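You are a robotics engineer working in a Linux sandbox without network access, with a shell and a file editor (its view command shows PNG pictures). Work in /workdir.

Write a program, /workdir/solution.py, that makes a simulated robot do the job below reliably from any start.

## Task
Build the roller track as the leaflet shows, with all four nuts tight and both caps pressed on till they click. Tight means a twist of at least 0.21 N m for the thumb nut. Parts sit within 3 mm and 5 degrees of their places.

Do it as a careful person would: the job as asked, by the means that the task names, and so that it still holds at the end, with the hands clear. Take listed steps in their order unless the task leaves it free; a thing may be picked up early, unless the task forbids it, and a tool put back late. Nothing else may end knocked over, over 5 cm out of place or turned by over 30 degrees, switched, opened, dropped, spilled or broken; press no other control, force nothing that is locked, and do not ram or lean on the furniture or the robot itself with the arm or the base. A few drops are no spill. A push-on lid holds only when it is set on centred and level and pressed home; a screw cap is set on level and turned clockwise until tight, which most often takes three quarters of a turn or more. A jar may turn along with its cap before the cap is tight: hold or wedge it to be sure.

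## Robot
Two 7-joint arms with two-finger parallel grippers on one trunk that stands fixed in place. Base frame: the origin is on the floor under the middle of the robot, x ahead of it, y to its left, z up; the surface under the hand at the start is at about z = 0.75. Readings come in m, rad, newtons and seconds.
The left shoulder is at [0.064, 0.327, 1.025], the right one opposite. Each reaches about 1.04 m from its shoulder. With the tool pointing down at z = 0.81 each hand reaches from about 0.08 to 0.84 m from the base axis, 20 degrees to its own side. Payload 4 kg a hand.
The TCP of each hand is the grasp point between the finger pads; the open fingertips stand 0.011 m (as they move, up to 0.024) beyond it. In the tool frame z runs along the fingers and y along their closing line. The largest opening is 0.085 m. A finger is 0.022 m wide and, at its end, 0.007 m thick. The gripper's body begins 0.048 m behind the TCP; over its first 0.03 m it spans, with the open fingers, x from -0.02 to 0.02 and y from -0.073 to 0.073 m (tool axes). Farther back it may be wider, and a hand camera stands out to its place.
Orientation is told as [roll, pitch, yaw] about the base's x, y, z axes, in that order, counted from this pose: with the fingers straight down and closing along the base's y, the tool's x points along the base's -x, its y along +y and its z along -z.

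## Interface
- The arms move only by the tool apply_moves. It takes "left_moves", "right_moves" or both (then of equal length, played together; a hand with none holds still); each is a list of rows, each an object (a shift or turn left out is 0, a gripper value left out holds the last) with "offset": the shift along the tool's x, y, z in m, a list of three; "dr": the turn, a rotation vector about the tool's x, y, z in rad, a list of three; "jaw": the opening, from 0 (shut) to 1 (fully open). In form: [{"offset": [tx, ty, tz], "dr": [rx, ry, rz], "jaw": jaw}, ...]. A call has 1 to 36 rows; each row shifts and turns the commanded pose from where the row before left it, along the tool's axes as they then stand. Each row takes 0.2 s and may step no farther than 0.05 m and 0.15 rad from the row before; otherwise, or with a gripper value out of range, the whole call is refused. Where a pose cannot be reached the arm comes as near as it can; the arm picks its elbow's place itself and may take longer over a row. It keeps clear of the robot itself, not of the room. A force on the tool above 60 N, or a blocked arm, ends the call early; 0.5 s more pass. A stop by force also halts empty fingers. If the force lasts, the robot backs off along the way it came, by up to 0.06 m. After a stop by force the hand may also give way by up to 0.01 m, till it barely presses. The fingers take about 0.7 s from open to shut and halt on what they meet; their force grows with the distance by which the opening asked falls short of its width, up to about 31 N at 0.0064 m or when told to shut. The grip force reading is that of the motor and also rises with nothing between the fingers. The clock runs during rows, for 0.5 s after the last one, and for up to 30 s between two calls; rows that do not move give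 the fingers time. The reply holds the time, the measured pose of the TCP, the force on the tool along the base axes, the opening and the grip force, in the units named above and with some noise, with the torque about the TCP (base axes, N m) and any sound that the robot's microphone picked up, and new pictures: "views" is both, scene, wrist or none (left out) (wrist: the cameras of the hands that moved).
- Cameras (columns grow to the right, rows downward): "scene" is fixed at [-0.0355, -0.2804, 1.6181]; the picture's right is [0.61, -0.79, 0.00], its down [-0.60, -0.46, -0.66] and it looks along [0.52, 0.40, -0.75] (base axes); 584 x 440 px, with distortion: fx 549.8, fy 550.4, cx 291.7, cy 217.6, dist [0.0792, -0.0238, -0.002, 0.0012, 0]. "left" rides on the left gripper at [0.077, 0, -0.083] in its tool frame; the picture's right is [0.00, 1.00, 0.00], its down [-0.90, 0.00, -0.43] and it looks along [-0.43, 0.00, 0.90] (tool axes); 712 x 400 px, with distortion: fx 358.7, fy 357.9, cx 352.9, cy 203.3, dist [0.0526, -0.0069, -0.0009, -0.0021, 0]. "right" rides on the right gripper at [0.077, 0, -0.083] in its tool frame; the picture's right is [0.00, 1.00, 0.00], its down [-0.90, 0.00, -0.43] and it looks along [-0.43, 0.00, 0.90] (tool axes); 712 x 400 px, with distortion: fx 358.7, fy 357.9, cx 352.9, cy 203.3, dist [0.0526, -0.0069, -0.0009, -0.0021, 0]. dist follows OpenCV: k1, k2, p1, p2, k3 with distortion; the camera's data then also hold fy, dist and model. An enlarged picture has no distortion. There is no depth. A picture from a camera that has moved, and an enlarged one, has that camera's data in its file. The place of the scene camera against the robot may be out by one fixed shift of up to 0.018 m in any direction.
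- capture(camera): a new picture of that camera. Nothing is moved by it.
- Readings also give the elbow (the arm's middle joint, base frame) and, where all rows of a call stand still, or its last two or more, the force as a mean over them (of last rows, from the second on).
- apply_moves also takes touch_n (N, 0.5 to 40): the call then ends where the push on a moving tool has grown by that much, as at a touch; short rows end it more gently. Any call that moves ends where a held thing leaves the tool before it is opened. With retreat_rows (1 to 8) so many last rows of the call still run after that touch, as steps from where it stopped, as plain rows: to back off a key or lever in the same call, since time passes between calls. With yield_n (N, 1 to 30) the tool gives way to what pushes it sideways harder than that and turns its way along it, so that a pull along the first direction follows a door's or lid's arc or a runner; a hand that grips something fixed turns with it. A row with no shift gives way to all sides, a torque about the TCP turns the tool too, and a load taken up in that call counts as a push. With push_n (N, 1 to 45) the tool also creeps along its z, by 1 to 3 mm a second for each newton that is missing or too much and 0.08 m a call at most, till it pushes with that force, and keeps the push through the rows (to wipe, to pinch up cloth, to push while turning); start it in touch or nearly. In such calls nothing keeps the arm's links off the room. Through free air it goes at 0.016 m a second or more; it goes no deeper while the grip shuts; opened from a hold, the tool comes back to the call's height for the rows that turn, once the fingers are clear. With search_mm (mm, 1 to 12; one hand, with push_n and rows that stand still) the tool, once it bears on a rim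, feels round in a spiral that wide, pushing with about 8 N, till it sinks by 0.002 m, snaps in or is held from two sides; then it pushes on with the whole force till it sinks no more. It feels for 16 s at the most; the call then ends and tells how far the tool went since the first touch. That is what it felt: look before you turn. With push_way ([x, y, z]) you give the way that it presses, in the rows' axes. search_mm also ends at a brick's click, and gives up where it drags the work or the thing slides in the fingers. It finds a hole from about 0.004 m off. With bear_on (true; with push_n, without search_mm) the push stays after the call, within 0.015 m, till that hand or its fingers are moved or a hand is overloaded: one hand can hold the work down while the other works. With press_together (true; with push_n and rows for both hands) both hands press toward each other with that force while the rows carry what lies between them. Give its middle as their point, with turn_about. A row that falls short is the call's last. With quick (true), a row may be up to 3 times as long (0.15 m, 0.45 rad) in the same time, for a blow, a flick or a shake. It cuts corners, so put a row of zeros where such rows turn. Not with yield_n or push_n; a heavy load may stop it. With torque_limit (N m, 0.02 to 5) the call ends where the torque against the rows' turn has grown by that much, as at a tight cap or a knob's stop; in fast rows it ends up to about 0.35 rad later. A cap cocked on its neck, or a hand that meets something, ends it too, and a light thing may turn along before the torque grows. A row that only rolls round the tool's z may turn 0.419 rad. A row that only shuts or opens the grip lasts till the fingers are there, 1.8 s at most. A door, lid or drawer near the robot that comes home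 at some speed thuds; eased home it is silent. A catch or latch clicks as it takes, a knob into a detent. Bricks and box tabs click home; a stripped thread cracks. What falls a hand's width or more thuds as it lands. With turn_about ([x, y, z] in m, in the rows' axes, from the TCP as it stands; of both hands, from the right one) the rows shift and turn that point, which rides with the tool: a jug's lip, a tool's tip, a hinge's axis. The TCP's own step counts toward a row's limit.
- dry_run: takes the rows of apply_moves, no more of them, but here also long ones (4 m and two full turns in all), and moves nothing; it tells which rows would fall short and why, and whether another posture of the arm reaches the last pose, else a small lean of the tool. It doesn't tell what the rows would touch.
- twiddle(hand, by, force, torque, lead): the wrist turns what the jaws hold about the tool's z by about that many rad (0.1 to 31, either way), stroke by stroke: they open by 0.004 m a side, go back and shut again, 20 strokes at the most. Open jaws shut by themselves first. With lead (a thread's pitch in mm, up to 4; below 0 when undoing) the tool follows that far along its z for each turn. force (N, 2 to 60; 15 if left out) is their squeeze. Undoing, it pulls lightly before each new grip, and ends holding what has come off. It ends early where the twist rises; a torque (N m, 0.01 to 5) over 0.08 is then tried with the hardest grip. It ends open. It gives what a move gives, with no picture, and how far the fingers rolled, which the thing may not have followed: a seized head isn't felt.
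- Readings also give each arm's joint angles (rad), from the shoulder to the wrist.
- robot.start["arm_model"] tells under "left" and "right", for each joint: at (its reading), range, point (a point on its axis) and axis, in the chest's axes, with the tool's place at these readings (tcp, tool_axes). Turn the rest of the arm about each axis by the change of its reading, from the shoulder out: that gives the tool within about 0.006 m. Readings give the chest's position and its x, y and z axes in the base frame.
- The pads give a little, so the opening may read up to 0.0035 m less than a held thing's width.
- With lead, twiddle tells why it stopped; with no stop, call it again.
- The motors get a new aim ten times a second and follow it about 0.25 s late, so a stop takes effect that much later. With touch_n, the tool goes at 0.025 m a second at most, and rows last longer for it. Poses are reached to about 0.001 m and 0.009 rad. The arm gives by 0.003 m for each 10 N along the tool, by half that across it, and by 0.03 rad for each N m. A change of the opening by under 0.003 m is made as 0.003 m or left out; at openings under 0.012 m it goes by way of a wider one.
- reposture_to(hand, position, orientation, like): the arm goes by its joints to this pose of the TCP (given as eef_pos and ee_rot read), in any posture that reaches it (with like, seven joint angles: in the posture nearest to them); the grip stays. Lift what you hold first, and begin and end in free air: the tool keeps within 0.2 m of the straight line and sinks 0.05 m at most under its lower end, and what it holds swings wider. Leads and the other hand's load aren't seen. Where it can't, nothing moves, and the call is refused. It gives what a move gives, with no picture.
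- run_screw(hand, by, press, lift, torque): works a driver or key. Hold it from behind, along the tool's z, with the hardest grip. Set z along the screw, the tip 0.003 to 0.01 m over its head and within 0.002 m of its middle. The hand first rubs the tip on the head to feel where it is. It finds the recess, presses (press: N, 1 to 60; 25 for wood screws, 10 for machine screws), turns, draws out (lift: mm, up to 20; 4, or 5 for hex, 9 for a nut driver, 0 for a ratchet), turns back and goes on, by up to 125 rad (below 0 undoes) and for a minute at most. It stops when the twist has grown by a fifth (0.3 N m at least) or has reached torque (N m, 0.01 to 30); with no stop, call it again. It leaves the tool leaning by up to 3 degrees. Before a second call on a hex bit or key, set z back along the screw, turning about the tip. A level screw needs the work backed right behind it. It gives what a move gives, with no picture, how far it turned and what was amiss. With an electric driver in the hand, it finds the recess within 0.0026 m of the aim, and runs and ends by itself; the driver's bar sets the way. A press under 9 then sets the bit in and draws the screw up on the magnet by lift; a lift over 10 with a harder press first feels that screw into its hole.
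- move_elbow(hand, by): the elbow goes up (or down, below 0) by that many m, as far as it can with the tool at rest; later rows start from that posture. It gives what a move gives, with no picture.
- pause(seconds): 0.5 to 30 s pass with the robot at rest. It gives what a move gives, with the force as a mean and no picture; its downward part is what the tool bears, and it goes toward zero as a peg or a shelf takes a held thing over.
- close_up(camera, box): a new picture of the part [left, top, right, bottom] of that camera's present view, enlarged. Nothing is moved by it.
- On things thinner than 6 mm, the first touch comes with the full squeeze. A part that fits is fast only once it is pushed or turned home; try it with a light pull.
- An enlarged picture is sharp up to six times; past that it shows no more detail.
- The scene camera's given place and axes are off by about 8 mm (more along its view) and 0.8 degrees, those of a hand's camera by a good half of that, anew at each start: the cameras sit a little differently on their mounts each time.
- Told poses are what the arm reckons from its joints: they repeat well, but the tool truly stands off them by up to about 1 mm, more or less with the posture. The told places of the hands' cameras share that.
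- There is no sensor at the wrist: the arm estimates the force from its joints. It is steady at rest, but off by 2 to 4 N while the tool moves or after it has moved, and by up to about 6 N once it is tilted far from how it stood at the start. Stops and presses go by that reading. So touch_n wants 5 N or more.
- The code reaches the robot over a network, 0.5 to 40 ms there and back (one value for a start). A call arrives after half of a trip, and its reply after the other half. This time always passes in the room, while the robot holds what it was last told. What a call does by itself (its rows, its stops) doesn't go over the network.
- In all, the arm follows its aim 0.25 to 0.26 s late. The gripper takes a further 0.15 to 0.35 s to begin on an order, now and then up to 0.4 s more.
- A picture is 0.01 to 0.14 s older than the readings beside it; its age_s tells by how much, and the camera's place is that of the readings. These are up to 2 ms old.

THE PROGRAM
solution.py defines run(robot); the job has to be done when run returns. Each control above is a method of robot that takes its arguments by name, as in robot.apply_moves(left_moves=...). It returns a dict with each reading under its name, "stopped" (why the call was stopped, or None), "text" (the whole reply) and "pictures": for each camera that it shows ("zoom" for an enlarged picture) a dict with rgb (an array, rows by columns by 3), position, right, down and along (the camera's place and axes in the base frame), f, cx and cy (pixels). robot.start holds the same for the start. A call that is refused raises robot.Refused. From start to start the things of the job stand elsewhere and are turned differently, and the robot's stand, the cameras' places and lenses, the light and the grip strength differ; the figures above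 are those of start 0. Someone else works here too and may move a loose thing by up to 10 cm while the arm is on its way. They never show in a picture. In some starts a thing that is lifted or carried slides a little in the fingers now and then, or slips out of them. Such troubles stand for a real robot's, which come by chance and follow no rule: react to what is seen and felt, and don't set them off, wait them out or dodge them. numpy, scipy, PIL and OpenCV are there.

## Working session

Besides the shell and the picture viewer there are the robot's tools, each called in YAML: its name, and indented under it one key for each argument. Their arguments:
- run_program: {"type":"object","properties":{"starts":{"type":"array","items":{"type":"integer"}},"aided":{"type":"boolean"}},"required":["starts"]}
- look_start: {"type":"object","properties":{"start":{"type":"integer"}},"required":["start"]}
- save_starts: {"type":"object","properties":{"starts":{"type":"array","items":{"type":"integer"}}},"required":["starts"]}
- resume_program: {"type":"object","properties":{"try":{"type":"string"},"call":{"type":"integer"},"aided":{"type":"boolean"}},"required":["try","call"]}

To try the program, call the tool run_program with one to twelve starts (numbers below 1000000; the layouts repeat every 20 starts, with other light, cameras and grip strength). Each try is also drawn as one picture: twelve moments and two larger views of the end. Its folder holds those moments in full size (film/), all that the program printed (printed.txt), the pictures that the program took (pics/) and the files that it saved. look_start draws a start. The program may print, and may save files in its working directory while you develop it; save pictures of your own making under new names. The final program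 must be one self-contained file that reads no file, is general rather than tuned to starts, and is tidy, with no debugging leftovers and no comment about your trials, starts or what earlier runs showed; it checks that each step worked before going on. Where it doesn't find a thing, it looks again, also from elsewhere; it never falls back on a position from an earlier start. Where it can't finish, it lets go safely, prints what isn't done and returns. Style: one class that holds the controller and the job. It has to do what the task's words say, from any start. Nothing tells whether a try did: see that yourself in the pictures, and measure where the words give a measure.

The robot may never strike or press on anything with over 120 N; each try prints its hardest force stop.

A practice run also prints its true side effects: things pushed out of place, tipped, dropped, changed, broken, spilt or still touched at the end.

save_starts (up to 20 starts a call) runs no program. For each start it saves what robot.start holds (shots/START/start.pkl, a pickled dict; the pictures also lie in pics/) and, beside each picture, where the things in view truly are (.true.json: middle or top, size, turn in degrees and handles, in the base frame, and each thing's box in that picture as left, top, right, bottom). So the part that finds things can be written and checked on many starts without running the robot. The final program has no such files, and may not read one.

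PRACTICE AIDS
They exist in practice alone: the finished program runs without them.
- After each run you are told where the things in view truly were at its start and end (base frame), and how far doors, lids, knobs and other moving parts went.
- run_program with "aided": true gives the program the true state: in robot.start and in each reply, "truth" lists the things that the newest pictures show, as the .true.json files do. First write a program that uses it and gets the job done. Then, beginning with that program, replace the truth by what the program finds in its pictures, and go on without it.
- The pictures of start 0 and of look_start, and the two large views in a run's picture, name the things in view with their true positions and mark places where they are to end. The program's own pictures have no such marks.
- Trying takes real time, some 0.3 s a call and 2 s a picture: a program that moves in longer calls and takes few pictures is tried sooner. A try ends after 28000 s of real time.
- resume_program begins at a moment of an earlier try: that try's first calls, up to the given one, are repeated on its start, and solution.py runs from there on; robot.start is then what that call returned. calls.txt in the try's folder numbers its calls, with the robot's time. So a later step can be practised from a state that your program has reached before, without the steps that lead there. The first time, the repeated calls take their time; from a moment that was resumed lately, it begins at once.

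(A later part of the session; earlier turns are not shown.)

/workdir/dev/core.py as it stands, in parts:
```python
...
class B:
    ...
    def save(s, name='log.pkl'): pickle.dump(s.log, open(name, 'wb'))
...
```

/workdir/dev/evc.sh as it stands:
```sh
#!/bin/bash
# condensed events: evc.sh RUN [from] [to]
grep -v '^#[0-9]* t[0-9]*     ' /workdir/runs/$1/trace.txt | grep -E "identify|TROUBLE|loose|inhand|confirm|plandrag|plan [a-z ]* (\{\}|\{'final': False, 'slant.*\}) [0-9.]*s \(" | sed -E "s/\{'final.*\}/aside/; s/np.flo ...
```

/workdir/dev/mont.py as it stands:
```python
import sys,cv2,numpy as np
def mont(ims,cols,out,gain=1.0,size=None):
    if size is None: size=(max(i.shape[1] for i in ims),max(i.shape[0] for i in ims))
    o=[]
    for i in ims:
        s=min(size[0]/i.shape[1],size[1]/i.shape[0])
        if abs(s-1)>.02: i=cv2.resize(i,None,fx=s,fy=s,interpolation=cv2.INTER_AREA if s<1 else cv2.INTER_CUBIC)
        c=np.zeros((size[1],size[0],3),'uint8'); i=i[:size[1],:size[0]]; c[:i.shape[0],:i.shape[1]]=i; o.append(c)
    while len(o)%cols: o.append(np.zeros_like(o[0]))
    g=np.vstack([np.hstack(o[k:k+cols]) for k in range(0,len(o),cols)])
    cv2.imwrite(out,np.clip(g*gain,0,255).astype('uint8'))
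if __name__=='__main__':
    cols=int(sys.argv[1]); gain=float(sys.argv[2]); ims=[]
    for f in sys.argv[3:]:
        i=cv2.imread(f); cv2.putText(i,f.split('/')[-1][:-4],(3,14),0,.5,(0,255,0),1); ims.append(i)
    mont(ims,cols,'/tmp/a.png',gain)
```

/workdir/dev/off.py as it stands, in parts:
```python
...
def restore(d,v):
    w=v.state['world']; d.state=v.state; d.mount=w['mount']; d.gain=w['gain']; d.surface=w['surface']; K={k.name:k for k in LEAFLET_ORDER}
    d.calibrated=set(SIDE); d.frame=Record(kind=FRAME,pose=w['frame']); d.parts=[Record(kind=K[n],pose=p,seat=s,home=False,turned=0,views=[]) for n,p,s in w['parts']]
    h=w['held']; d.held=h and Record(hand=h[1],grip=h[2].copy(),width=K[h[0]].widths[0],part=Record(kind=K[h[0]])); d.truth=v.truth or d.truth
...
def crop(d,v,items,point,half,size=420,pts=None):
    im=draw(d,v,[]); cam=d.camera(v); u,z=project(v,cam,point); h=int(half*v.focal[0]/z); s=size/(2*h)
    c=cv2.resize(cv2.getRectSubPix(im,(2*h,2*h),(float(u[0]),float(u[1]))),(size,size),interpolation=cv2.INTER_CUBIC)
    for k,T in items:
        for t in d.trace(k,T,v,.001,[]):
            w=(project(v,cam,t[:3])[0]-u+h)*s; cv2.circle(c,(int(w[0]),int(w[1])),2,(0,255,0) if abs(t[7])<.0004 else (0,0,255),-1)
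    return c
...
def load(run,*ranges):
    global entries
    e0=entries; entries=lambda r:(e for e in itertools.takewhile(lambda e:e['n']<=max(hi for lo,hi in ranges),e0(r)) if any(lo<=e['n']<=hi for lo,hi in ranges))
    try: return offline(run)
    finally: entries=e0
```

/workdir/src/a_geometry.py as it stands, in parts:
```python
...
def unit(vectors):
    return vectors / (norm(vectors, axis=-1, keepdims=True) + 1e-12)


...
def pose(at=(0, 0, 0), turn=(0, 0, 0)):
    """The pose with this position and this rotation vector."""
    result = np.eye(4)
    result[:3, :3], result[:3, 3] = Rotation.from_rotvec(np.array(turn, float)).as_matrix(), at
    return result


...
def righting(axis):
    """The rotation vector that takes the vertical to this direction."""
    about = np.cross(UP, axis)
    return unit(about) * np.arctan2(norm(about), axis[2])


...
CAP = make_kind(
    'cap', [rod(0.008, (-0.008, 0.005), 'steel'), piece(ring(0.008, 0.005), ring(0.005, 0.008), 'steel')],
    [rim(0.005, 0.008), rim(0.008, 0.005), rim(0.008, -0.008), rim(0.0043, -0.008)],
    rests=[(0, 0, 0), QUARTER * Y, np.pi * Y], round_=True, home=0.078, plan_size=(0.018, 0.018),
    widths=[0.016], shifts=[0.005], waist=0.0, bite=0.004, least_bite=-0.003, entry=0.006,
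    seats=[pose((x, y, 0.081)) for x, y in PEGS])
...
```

```bash
cd /workdir; for r in 1000 1018 1002; do echo == $r; dev/evc.sh 026_start$r 150 560 | grep -E "cap" | grep -v "plan cap" | cut -c1-125 | head -24; done
```

```text
== 1000
#171 t335 identify sup 0.73 [0.58 0.68 0.39 0.78] cap [ 0.6579 -0.0676 0.7583] z[-0. -0. 1.]
#180 t350 TROUBLE INJECTED drop of cap
#214 t426 identify sup 0.57 [ 0.45 0.62 0.48 -0.14] cap [0.6563 0.087 0.7562] z[ 0. -0. 1.]
#214 t426 TROUBLE the cap is not where it was
#248 t490 identify sup 0.63 [0.43 0.63 0.31 0.14] cap [0.6566 0.087 0.7554] z[0. 0. 1.]
#248 t490 TROUBLE the cap is not where it was
#282 t552 identify sup 0.63 [0.53 0.57 0.32 0.19] cap [0.6556 0.0868 0.7573] z[0. 0. 1.]
#282 t552 TROUBLE the cap is not where it was
#316 t618 identify sup 0.64 [0.47 0.62 0.5 0.19] cap [0.6565 0.0872 0.7564] z[ 0. -0. 1.]
#316 t618 TROUBLE the cap is not where it was
#350 t681 identify sup 0.56 [ 0.43 0.61 0.2 -0.09] cap [0.6566 0.0871 0.7555] z[ 0. -0. 1.]
#350 t681 TROUBLE the cap is not where it was
#384 t741 identify sup 0.60 [0.54 0.58 0.26 0.03] cap [0.6567 0.0874 0.755 ] z[-0. 0. 1.]
#384 t741 TROUBLE the cap is not where it was
#418 t804 identify sup 0.65 [0.48 0.63 0.49 0.2 ] cap [0.6563 0.087 0.7564] z[-0. -0. 1.]
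#418 t804 TROUBLE the cap is not where it was
#452 t866 identify sup 0.58 [0.43 0.62 0.21 0.05] cap [0.6567 0.087 0.755 ] z[0. 0. 1.]
#452 t866 TROUBLE the cap is not where it was
== 1018
#175 t370 identify sup 0.83 [0.53 0.67 0.66 0.89] cap [ 0.7448 -0.07 0.7589] z[ 0. -0. 1.]
#184 t386 TROUBLE INJECTED drop of cap
#219 t449 identify sup 0.79 [0.66 0.67 0.64 0.85] cap [ 0.4112 -0.3381 0.7588] z[0. 0. 1.]
#229 t469 TROUBLE INJECTED drop of cap
#260 t510 loose [ nut, [0.797, -0.283, 0.759], -1.0, cap, [0.438, -0.393, 0.759], -0.0]
#264 t539 identify sup 0.78 [0.78 0.71 0.69 0.37] cap [ 0.4377 -0.3927 0.7572] z[ 1. -0. -0.]
#264 t539 TROUBLE the cap is not where it was
#295 t581 loose [ nut, [0.795, -0.282, 0.761], -1.0, cap, [0.438, -0.392, 0.76], -0.0]
#299 t608 identify sup 0.48 [0.34 0.75 0.18] cap [ 0.9305 -0.075 0.7602] z[-0. -0. 1.]
#299 t608 TROUBLE the cap is not where it was
#330 t650 loose [ nut, [0.796, -0.282, 0.759], -1.0, cap, [0.438, -0.393, 0.758], -0.0]
#334 t682 identify sup 0.71 [0.7 0.68 0.58 0.3 ] cap [ 0.4377 -0.3924 0.7572] z[ 1. -0.01 -0. ]
#346 t703 identify sup 0.89 [0.85] cap [ 0.5096 -0.1761 0.7677] z[-0. 0. 1.]
#349 t707 identify sup 0.90 [0.85 0.82] cap [ 0.5093 -0.1759 0.7651] z[0. 0. 1.]
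#357 t719 inhand sup [0.7 0.74 0.74 0.74 0.64 0.6 0.42] [ 0.9 0.7 -1. ] [2. 0. 0.] cap [ 0.5658 -0.0796 0.8591] z[ 0. -0. 1.]
#365 t735 confirm True sup 0.88 [-0. 0.2 0.1] cap [ 0.5637 -0.0786 0.8393] z[0. 0. 1.]
#365 t735 TROUBLE no loose cap is in sight
#395 t776 TROUBLE no loose cap is in sight
#429 t856 identify sup 0.45 [0.16 0.71 0.03] cap [ 0.9345 -0.0766 0.7564] z[ 0.82 -0.58 0. ]
#429 t856 TROUBLE the cap is not where it was
#460 t896 TROUBLE no loose cap is in sight
#490 t952 TROUBLE no loose cap is in sight
#520 t1006 TROUBLE no loose cap is in sight
#550 t1058 TROUBLE no loose cap is in sight
== 1002
#176 t370 identify sup 0.63 [0.5 0.48 0.54 0.77] cap [ 0.7025 -0.2894 0.7657] z[0. 0. 1.]
#180 t377 TROUBLE the fingers did not close on the cap as they should
#215 t449 identify sup 0.67 [0.61 0.49 0.6 0.75] cap [ 0.7548 -0.3322 0.767 ] z[-0. 0. 1.]
#225 t472 TROUBLE INJECTED drop of cap
#260 t543 identify sup 0.59 [0.45 0.39 0.33 0.86] cap [ 0.784 -0.3307 0.7679] z[0.87 0.49 0. ]
#263 t553 identify sup 0.72 [0.45 0.53 0.8 0.79] cap [ 0.7833 -0.331 0.766 ] z[0.87 0.49 0. ]
#275 t578 identify sup 0.71 [0.64] cap [ 0.7695 -0.3266 0.7661] z[-0.51 -0.86 -0. ]
#278 t584 identify sup 0.58 [0.59 0.41] cap [ 0.7698 -0.3269 0.7665] z[-0.51 -0.86 -0. ]
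#278 t584 TROUBLE the cap is not where it was
#313 t657 identify sup 0.52 [0.62 0.56 0.37 0.25] cap [ 0.7738 -0.3246 0.7632] z[0. 0. 1.]
#313 t657 TROUBLE the cap is not where it was
#348 t724 identify sup 0.76 [0.51 0.52 0.5 0.87] cap [ 0.7727 -0.3254 0.7674] z[-0.5 -0.86 0. ]
#351 t732 identify sup 0.69 [0.59 0.57 0.78 0.41] cap [ 0.772 -0.3254 0.7663] z[-0.54 -0.84 -0. ]
#363 t754 identify sup 0.88 [0.83] cap [ 0.7617 -0.322 0.768 ] z[0. 0. 1.]
#366 t758 identify sup 0.86 [0.82 0.77] cap [ 0.7619 -0.3221 0.7664] z[-0. -0. 1.]
#376 t780 TROUBLE INJECTED drop of cap
#411 t849 identify sup 0.63 [0.57 0.57 0.48 0.66] cap [ 0.8008 -0.2763 0.7681] z[-0.04 0.18 0.98]
#414 t853 identify sup 0.62 [0.58 0.5 0.61 0.49] cap [ 0.8006 -0.2764 0.7673] z[0.02 0.19 0.98]
#422 t864 inhand sup [0.25 0.29 0.53 0.25 0.58 0.59 0.47] [5.7 1.4 0.2] [-0. 97. 0.] cap [ 0.6714 -0.1786 0.8576] z[-0.1 -0.0
#430 t876 confirm False sup 0.14 [-3.5 3.9 1.3] cap [ 0.6635 -0.1745 0.8405] z[ 0.01 -0.01 1. ]
#430 t876 TROUBLE the cap is not in its seat
#464 t952 identify sup 0.67 [0.63 0.54 0.5 0.75] cap [ 0.6906 -0.4315 0.7598] z[-0. 0. 1.]
#472 t964 inhand sup [0.72 0.12 0.74 0.74 0.74 0.74 0.38] [0.8 1.6 2.4] [4. 3. 0.] cap [ 0.6667 -0.1786 0.8558] z[-0. -0. 1.]
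#480 t976 confirm True sup 0.90 [ 0.4 -0.2 0.1] cap [ 0.6667 -0.1789 0.8393] z[-0. -0. 1.]
```

```bash
cd /workdir; cat > /tmp/v1.py <<'E'
exec(open('/workdir/dev/off.py').read())
def Tp(p,z): return pose(p,righting(unit(np.array(z,float))))
ims=[]
for run,n,p,z in [('026_start1007',325,[0.4212,-0.4428,0.7608],[.71,-.17,.68]),('026_start1007',333,[0.5547,-0.1291,0.8572],[0,0,1]),('026_start1000',214,[0.6563,0.087,0.7562],[0,0,1]),('026_start1000',248,[0.6563,0.087,0.7562],[0,0,1]),
  ('026_start1018',264,[0.4377,-0.3927,0.7572],[1,0,0]),('026_start1002',278,[0.7698,-0.3269,0.7665],[-.51,-.86,0]),('026_start1039',124,[0.6078,-0.2492,0.7656],[-1,0,0]),('026_start1007',306,[0.5159,-0.2556,0.7659],[0,0,1]),
  ('026_start1007',266,[0.6604,-0.4086,0.7584],[.94,.35,0]),('026_start1002',260,[0.784,-0.3307,0.7679],[.87,.49,0]),('026_start1039',85,[0.5948,-0.3511,0.7578],[0,.001,-1]),('026_start1039',101,[0.5982,-0.254,0.7678],[-.5,-.86,0])]:
    d,V=load(run,(n,n)); v=V[-1]; restore(d,v); ims.append(crop(d,v,[(CAP,Tp(p,z))],np.array(p),.02,330))
mont(ims,4,'/tmp/a.png')
E
python3 /tmp/v1.py
```

```text
(no output)
```

View /tmp/a.png

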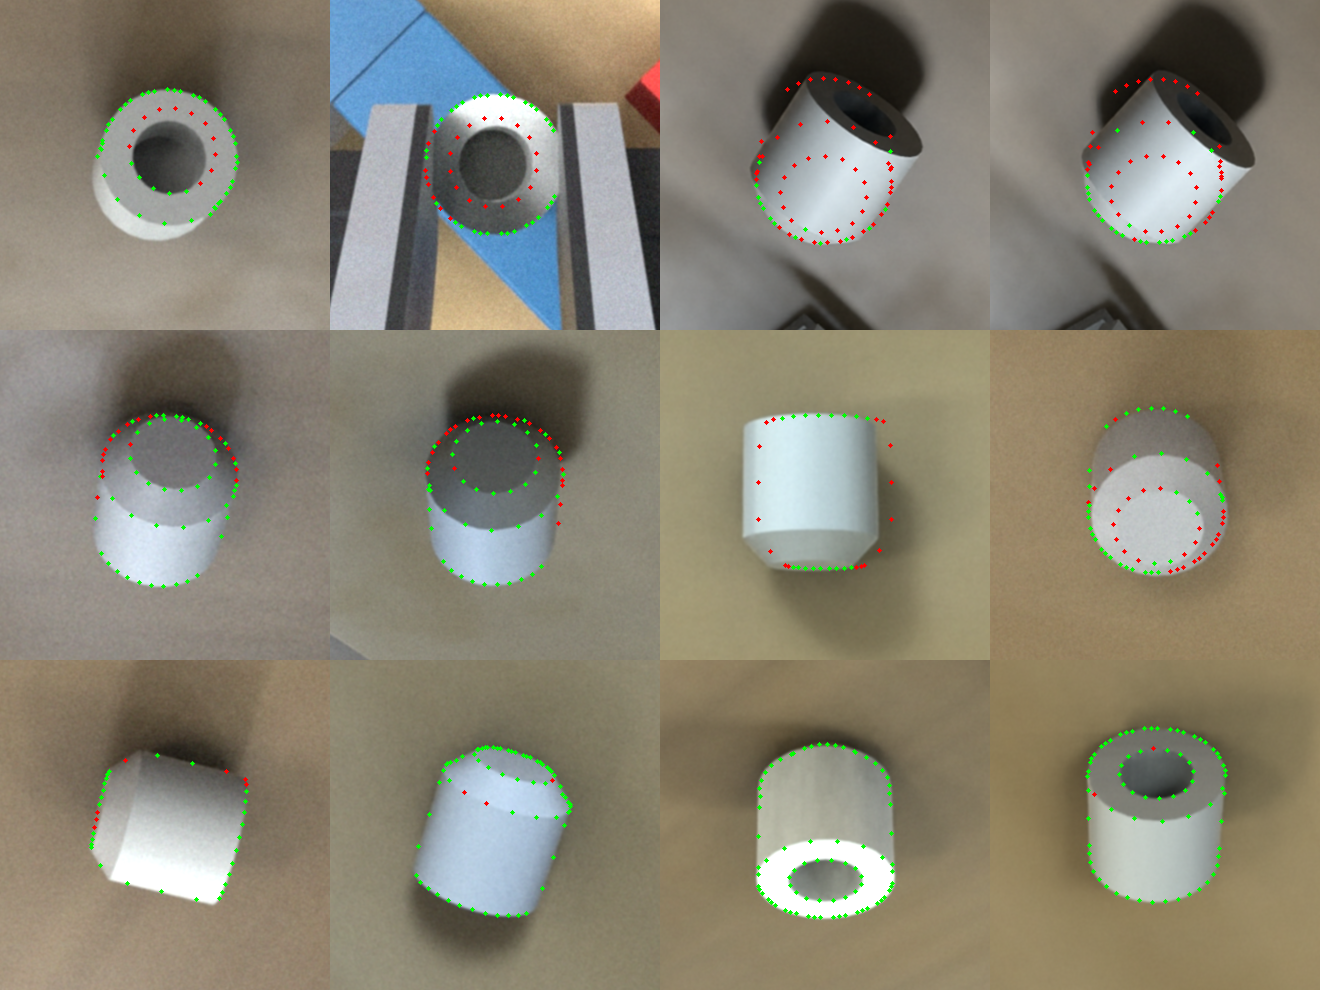

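```bash
cd /workdir; for r in 1039 1015; do grep -B3 "did not get where" runs/026_start$r/trace.txt | grep -v "plan cap {} \|TROUBLE" | sed -E "s/\{'final.*\}/aside/; s/np.float64//g; s/array//g; s/Mz [^ ]*//; s/  */ /g" | cut -c1-330 | grep -v "False}"; done; echo; for r in 139 1059 1079 1099; do echo == $r; dev/evc.sh 026_start$r 80 | grep -v "plan cap {}" | cut -c1-130 | head -12; done
```

```text
#343 t840 apply r [ 0.6342 -0.2532 0.7848] [ 0. -0.53 1.53] F [3.0, -0.7, 3.4] w 0.016 q [-0.1 1. 0.1 1.4 -0.7 1. -1. ] 
#344 t841 apply r [ 0.6338 -0.2529 0.8037] [ 0. -0.53 1.52] F [-0.2, -0.1, -1.0] w 0.016 q [-0.1 0.9 0.1 1.4 -0.7 1. -1. ] 
#345 t848 apply r [ 0.6446 -0.2545 0.9146] [-0.1 1.03 -1.43] F [0.1, -1.6, 1.6] w 0.016 q [-0.5 1.3 -0.7 0.8 -0.3 1.6 1.9] the right forearm leant on something, up to 33 N | stops so far: 1 | stopped in row 32 (right hand): the arm was blocked; the commanded pose is now the measured one
--
#396 t946 apply r [ 0.6554 -0.079 0.8668] [ 0. 0.01 -2.09] F [0.0, 0.9, 2.1] w 0.0156 q [ 0.2 1. -0.5 0.9 0.4 1.3 0.4] stops so far: 1 | stopped in row 6 (right hand): the force on the tool changed by as much as was asked; the commanded pose now lies on the row's line, as far along as the tool got
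#397 t963 apply r [ 0.655 -0.0823 0.8669] [ 0.02 0.02 -2.09] F [4.6, 1.5, 7.7] w 0.0156 q [ 0.2 1. -0.4 0.9 0.4 1.3 0.5] the right tool went since the first touch: [-0.0004, -0.0037, 0.0] | stops so far: 1
#398 t964 apply r [ 0.6532 -0.0783 0.9179] [-0.01 -0.01 -2.11] F [0.5, 0.1, 0.8] w 0.0156 q [ 0.2 1. -0.4 0.8 0.4 1.5 0.5] stops so far: 1
--
#442 t1050 plan cap aside 0.7s ('right', 8.4, 'pick', ([-88., 60., 2.]), 'place', ([120., 26., 15.]), 'grip', ([-4.9, -0. , 26.3]), 0.011)
#443 t1054 apply r [ 0.6345 -0.2581 0.8461] [ 0.02 1.05 -1.5 ] F [1.9, -2.6, 2.8] w 0.0272 q [-0.7 1.3 -1. 1.1 -0.1 1.2 1.9] the right forearm leant on something, up to 26 N | stops so far: 1
#444 t1056 apply r [ 0.6272 -0.2523 0.8302] [ 0.02 1.05 -1.51] F [1.4, -1.3, 0.5] w 0.0272 q [-0.7 1.4 -0.9 1.2 -0.1 1.1 1.9] the right forearm leant on something, up to 38 N | stops so far: 2 | stopped in row 5 (right hand): the arm was blocked (forearm on something outside); the commanded pose is now the measured one
--
#486 t1139 apply r [ 0.6355 -0.2572 0.7848] [-0. -0.52 1.61] F [1.1, -0.9, 5.8] w 0.0156 q [-0.1 1. 0.1 1.3 -0.7 1.1 -1. ] stops so far: 2
#487 t1140 apply r [ 0.6352 -0.2563 0.8029] [ 0. -0.52 1.61] F [1.0, -0.9, 0.4] w 0.0156 q [-0.1 0.9 0.1 1.3 -0.7 1.1 -1. ] stops so far: 2
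#488 t1148 apply r [ 0.6448 -0.252 0.9165] [-0.04 1.06 -1.34] F [1.0, -2.1, 2.3] w 0.0156 q [-0.5 1.3 -0.7 0.7 -0.3 1.7 1.9] the right forearm leant on something, up to 37 N | stops so far: 3 | stopped in row 32 (right hand): the arm was blocked; the commanded pose is now the measured one
--
#544 t1273 apply r [ 0.6555 -0.0787 0.868 ] [ 0.01 0. -2.08] F [1.6, 0.5, 1.6] w 0.0156 q [ 0.2 1. -0.4 0.9 0.4 1.3 0.5] stops so far: 3 | stopped in row 17 (right hand): the force on the tool changed by as much as was asked; the commanded pose now lies on the row's line, as far along as the tool got
#545 t1290 apply r [ 0.6571 -0.0764 0.8681] [ 0.01 0.02 -2.07] F [1.1, 5.9, 8.4] w 0.0156 q [ 0.2 1. -0.4 0.9 0.4 1.3 0.5] the right tool went since the first touch: [0.0012, 0.0022, 0.0] | stops so far: 3
#546 t1290 apply r [ 0.6541 -0.0832 0.8718] [ 0. -0.01 -2.12] F [-0.1, 0.7, 0.2] w 0.0156 q [ 0.2 1. -0.4 0.9 0.4 1.3 0.5] stops so far: 3
#434 t927 apply l [ 0.5442 -0.2808 0.7844] [ 0. -0.52 -0.02] F [2.9, -1.9, 2.8] w 0.016 q [ 0.9 1.3 -0.6 0.7 1.2 1.2 1.7] 
#435 t928 apply l [ 0.5448 -0.2803 0.8029] [ 0. -0.52 -0.02] F [1.8, -0.5, 0.4] w 0.016 q [ 0.9 1.3 -0.6 0.7 1.1 1.2 1.7] 
#436 t934 apply l [ 0.5403 -0.2763 0.9127] [-0. 1.05 -3.14] F [0.7, -2.4, -0.4] w 0.0 q [ 1.2 1.1 -0.1 1. 1.3 1.1 -1.9] heard: thud | stopped in row 30 (left hand): the held thing left the tool; the commanded pose is now the measured one

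== 139
#82 t158 confirm True sup 0.86 [ 1. -0.7 -0. ] cap [ 0.5648 -0.0778 0.8394] z[ 0. -0. 1.]
#82 t158 plan cap aside right, 11.7, pick, [-47., -29., -27.], place, [120., -43., -25.], grip, [-1.2, 0. , 26.6], 0.011
#85 t172 identify sup 0.91 [0.78 0.85 0.82 0.87] cap [ 0.5932 -0.3504 0.7582] z[ 0. -0. -1.]
#85 t172 plan cap aside right, 11.74, pick, [-110., -38., 14.], place, [120., -43., -25.], grip, [-1.2, 0. , 26.6], 0.011
#88 t185 identify sup 0.93 [0.85 0.84 0.84 0.83] cap [ 0.5931 -0.3504 0.7585] z[-0. -0. -1.]
#88 t185 plan cap aside right, 11.73, pick, [-81., -40., -6.], place, [120., -43., -25.], grip, [-1.2, -0. , 26.6], 0.011
#91 t197 identify sup 0.92 [0.84 0.86 0.79 0.85] cap [ 0.5931 -0.3503 0.7584] z[-0. -0. -1.]
#91 t197 plan cap aside right, 11.75, pick, [-92., -40., 2.], place, [120., -43., -25.], grip, [-1.2, 0. , 26.6], 0.011
#103 t224 identify sup 0.62 [0.58] cap [ 0.5891 -0.2562 0.7703] z[-0. 0. 1.]
#106 t229 identify sup 0.90 [0.7 0.84] cap [ 0.5898 -0.2563 0.7653] z[ 0.52 -0.86 0. ]
#106 t229 plan cap aside right, 8.1, pick, [121., 26., 16.], place, [-60., 52., 30.], grip, [-2.9, -0. , 26.5], 0.011
#109 t234 identify sup 0.86 [0.67 0.84 0.74] cap [ 0.5898 -0.2564 0.7659] z[ 0.51 -0.86 -0. ]
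== 1059
#82 t150 confirm True sup 0.87 [ 1. -0.3 -0.7] cap [ 0.5665 -0.0789 0.8385] z[0. 0. 1.]
#82 t150 plan cap aside right, 11.69, pick, [-118., -35., 19.], place, [120., -43., -25.], grip, [-1.2, -0. , 26.6], 0.011
#85 t160 identify sup 0.93 [0.8 0.88 0.84 0.88] cap [ 0.5944 -0.3517 0.7577] z[-0. -0. -1.]
#85 t160 plan cap aside right, 11.7, pick, [-112., -37., 15.], place, [120., -43., -25.], grip, [-1.2, 0. , 26.6], 0.011
#97 t187 identify sup 0.66 [0.62] cap [ 0.5922 -0.2552 0.769 ] z[0. 0. 1.]
#100 t192 identify sup 0.81 [0.72 0.72] cap [ 0.5928 -0.2552 0.7651] z[ 0.52 -0.86 -0. ]
#100 t192 plan cap aside right, 8.23, pick, [-59., 51., 31.], place, [135., 21., 21.], grip, [-4.4, 0. , 26.1], 0.011
#103 t203 identify sup 0.71 [0.71 0.71 0.31] cap [ 0.5928 -0.2552 0.7651] z[ 0.51 -0.86 -0. ]
#103 t203 TROUBLE the cap is not where it was
#134 t240 loose []
#138 t267 identify sup 0.84 [0.55 0.73 0.61 0.88] cap [ 0.5933 -0.2556 0.7668] z[ 0.5 -0.86 0. ]
#138 t267 plan cap aside right, 6.96, pick, [-60., 43., 25.], place, [ 45., 28., -28.], grip, [-0.8, -0. , 26.2], 0.011
== 1079
#82 t150 confirm True sup 0.86 [ 0.5 -0.3 -0. ] cap [ 0.5652 -0.0779 0.8386] z[0. 0. 1.]
#82 t150 plan cap aside right, 11.71, pick, [-128., -31., 25.], place, [120., -43., -25.], grip, [-1.2, 0. , 26.6], 0.011
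#85 t162 identify sup 0.90 [0.87 0.86 0.69 0.86] cap [ 0.5936 -0.3513 0.757 ] z[-0. -0. -1.]
#85 t162 plan cap aside right, 11.72, pick, [-119., -35., 19.], place, [120., -43., -25.], grip, [-1.2, 0. , 26.7], 0.011
#97 t189 identify sup 0.64 [0.61] cap [ 0.5908 -0.256 0.769 ] z[0. 0. 1.]
#100 t194 identify sup 0.91 [0.73 0.84] cap [ 0.5912 -0.2561 0.765 ] z[ 0.49 -0.87 -0. ]
#100 t194 plan cap aside right, 7.77, pick, [-60., 43., 25.], place, [135., 28., 28.], grip, [-1.7, -0. , 27. ], 0.011
#103 t205 identify sup 0.82 [0.72 0.83 0.41] cap [ 0.5913 -0.256 0.7649] z[ 0.5 -0.87 -0. ]
#103 t205 TROUBLE the cap is not where it was
#134 t244 loose []
#138 t272 identify sup 0.81 [0.7 0.63 0.5 0.89] cap [ 0.592 -0.2552 0.7667] z[ 0.49 -0.87 0. ]
#138 t272 plan cap aside right, 6.92, pick, [-61., 44., 24.], place, [ 45., 28., -28.], grip, [-0.4, 0. , 25.9], 0.011
== 1099
#82 t156 confirm True sup 0.88 [0.8 0.3 0.2] cap [ 0.5652 -0.0773 0.8396] z[ 0. -0. 1.]
#82 t156 plan cap aside right, 12.02, pick, [ 65., -54., 25.], place, [-120., -26., 15.], grip, [-3.5, 0. , 25.5], 0.011
#85 t170 identify sup 0.63 [0.44 0.4 0.62 0.89] cap [ 0.5935 -0.348 0.761 ] z[ 0. -0. -1.]
#85 t170 plan cap aside right, 11.86, pick, [ 66., -55., 24.], place, [-120., -26., 15.], grip, [-3.5, -0. , 25.5], 0.011
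#97 t198 identify sup 0.91 [0.87] cap [ 0.5919 -0.2589 0.7668] z[-0.51 -0.86 0. ]
#97 t198 plan cap aside right, 6.37, pick, [ 60., 34., -20.], place, [ 75., -48., 13.], grip, [-1.5, -0. , 26.3], 0.011
#100 t208 identify sup 0.83 [0.87 0.62] cap [ 0.5915 -0.2594 0.7662] z[-0.52 -0.85 -0. ]
#100 t208 plan cap aside right, 6.28, pick, [ 59., 34., -21.], place, [ 75., -48., 13.], grip, [-1.1, -0. , 26.8], 0.011
#112 t228 identify sup 0.89 [0.85] cap [ 0.5903 -0.2464 0.7677] z[0. 0. 1.]
#115 t233 identify sup 0.77 [0.75 0.69] cap [ 0.5898 -0.247 0.7645] z[ 0. -0. 1.]
#123 t246 inhand sup [0.67 0.21 0.72 0.72 0.72 0.72 0.39] [ 1.3 -0.2 -0.4] [-1. 3. -0.] cap [ 0.6554 -0.0772 0.8584] z[-0.01 -0.01
#131 t269 confirm True sup 0.87 [ 0.6 -0.2 0.4] cap [ 0.655 -0.0775 0.8398] z[ 0. -0. 1.]
```

```bash
cd /workdir; ls runs/026_start1039/film; python3 - <<'E'
from PIL import Image
import glob
f=sorted(glob.glob('/workdir/runs/026_start1039/film/*'))
ims=[Image.open(f[i]).convert('RGB') for i in (0,7,8,10)]
w,h=ims[0].size; print(w,h)
o=Image.new('RGB',(2*w,2*h))
for k,i in enumerate(ims): o.paste(i.resize((w,h)),(k%2*w,k//2*h))
o.thumbnail((1200,1200)); o.save('/tmp/a.png')
E
grep -l "leant on" runs/*/trace.txt
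```

```text
00_0s.png
01_44s.png
02_74s.png
03_129s.png
04_201s.png
05_295s.png
06_396s.png
07_554s.png
08_784s.png
09_1038s.png
10_1155s.png
11_1310s.png
640 400
runs/012_start39/trace.txt
runs/017_start80/trace.txt
runs/026_start1000/trace.txt
runs/026_start1039/trace.txt
```

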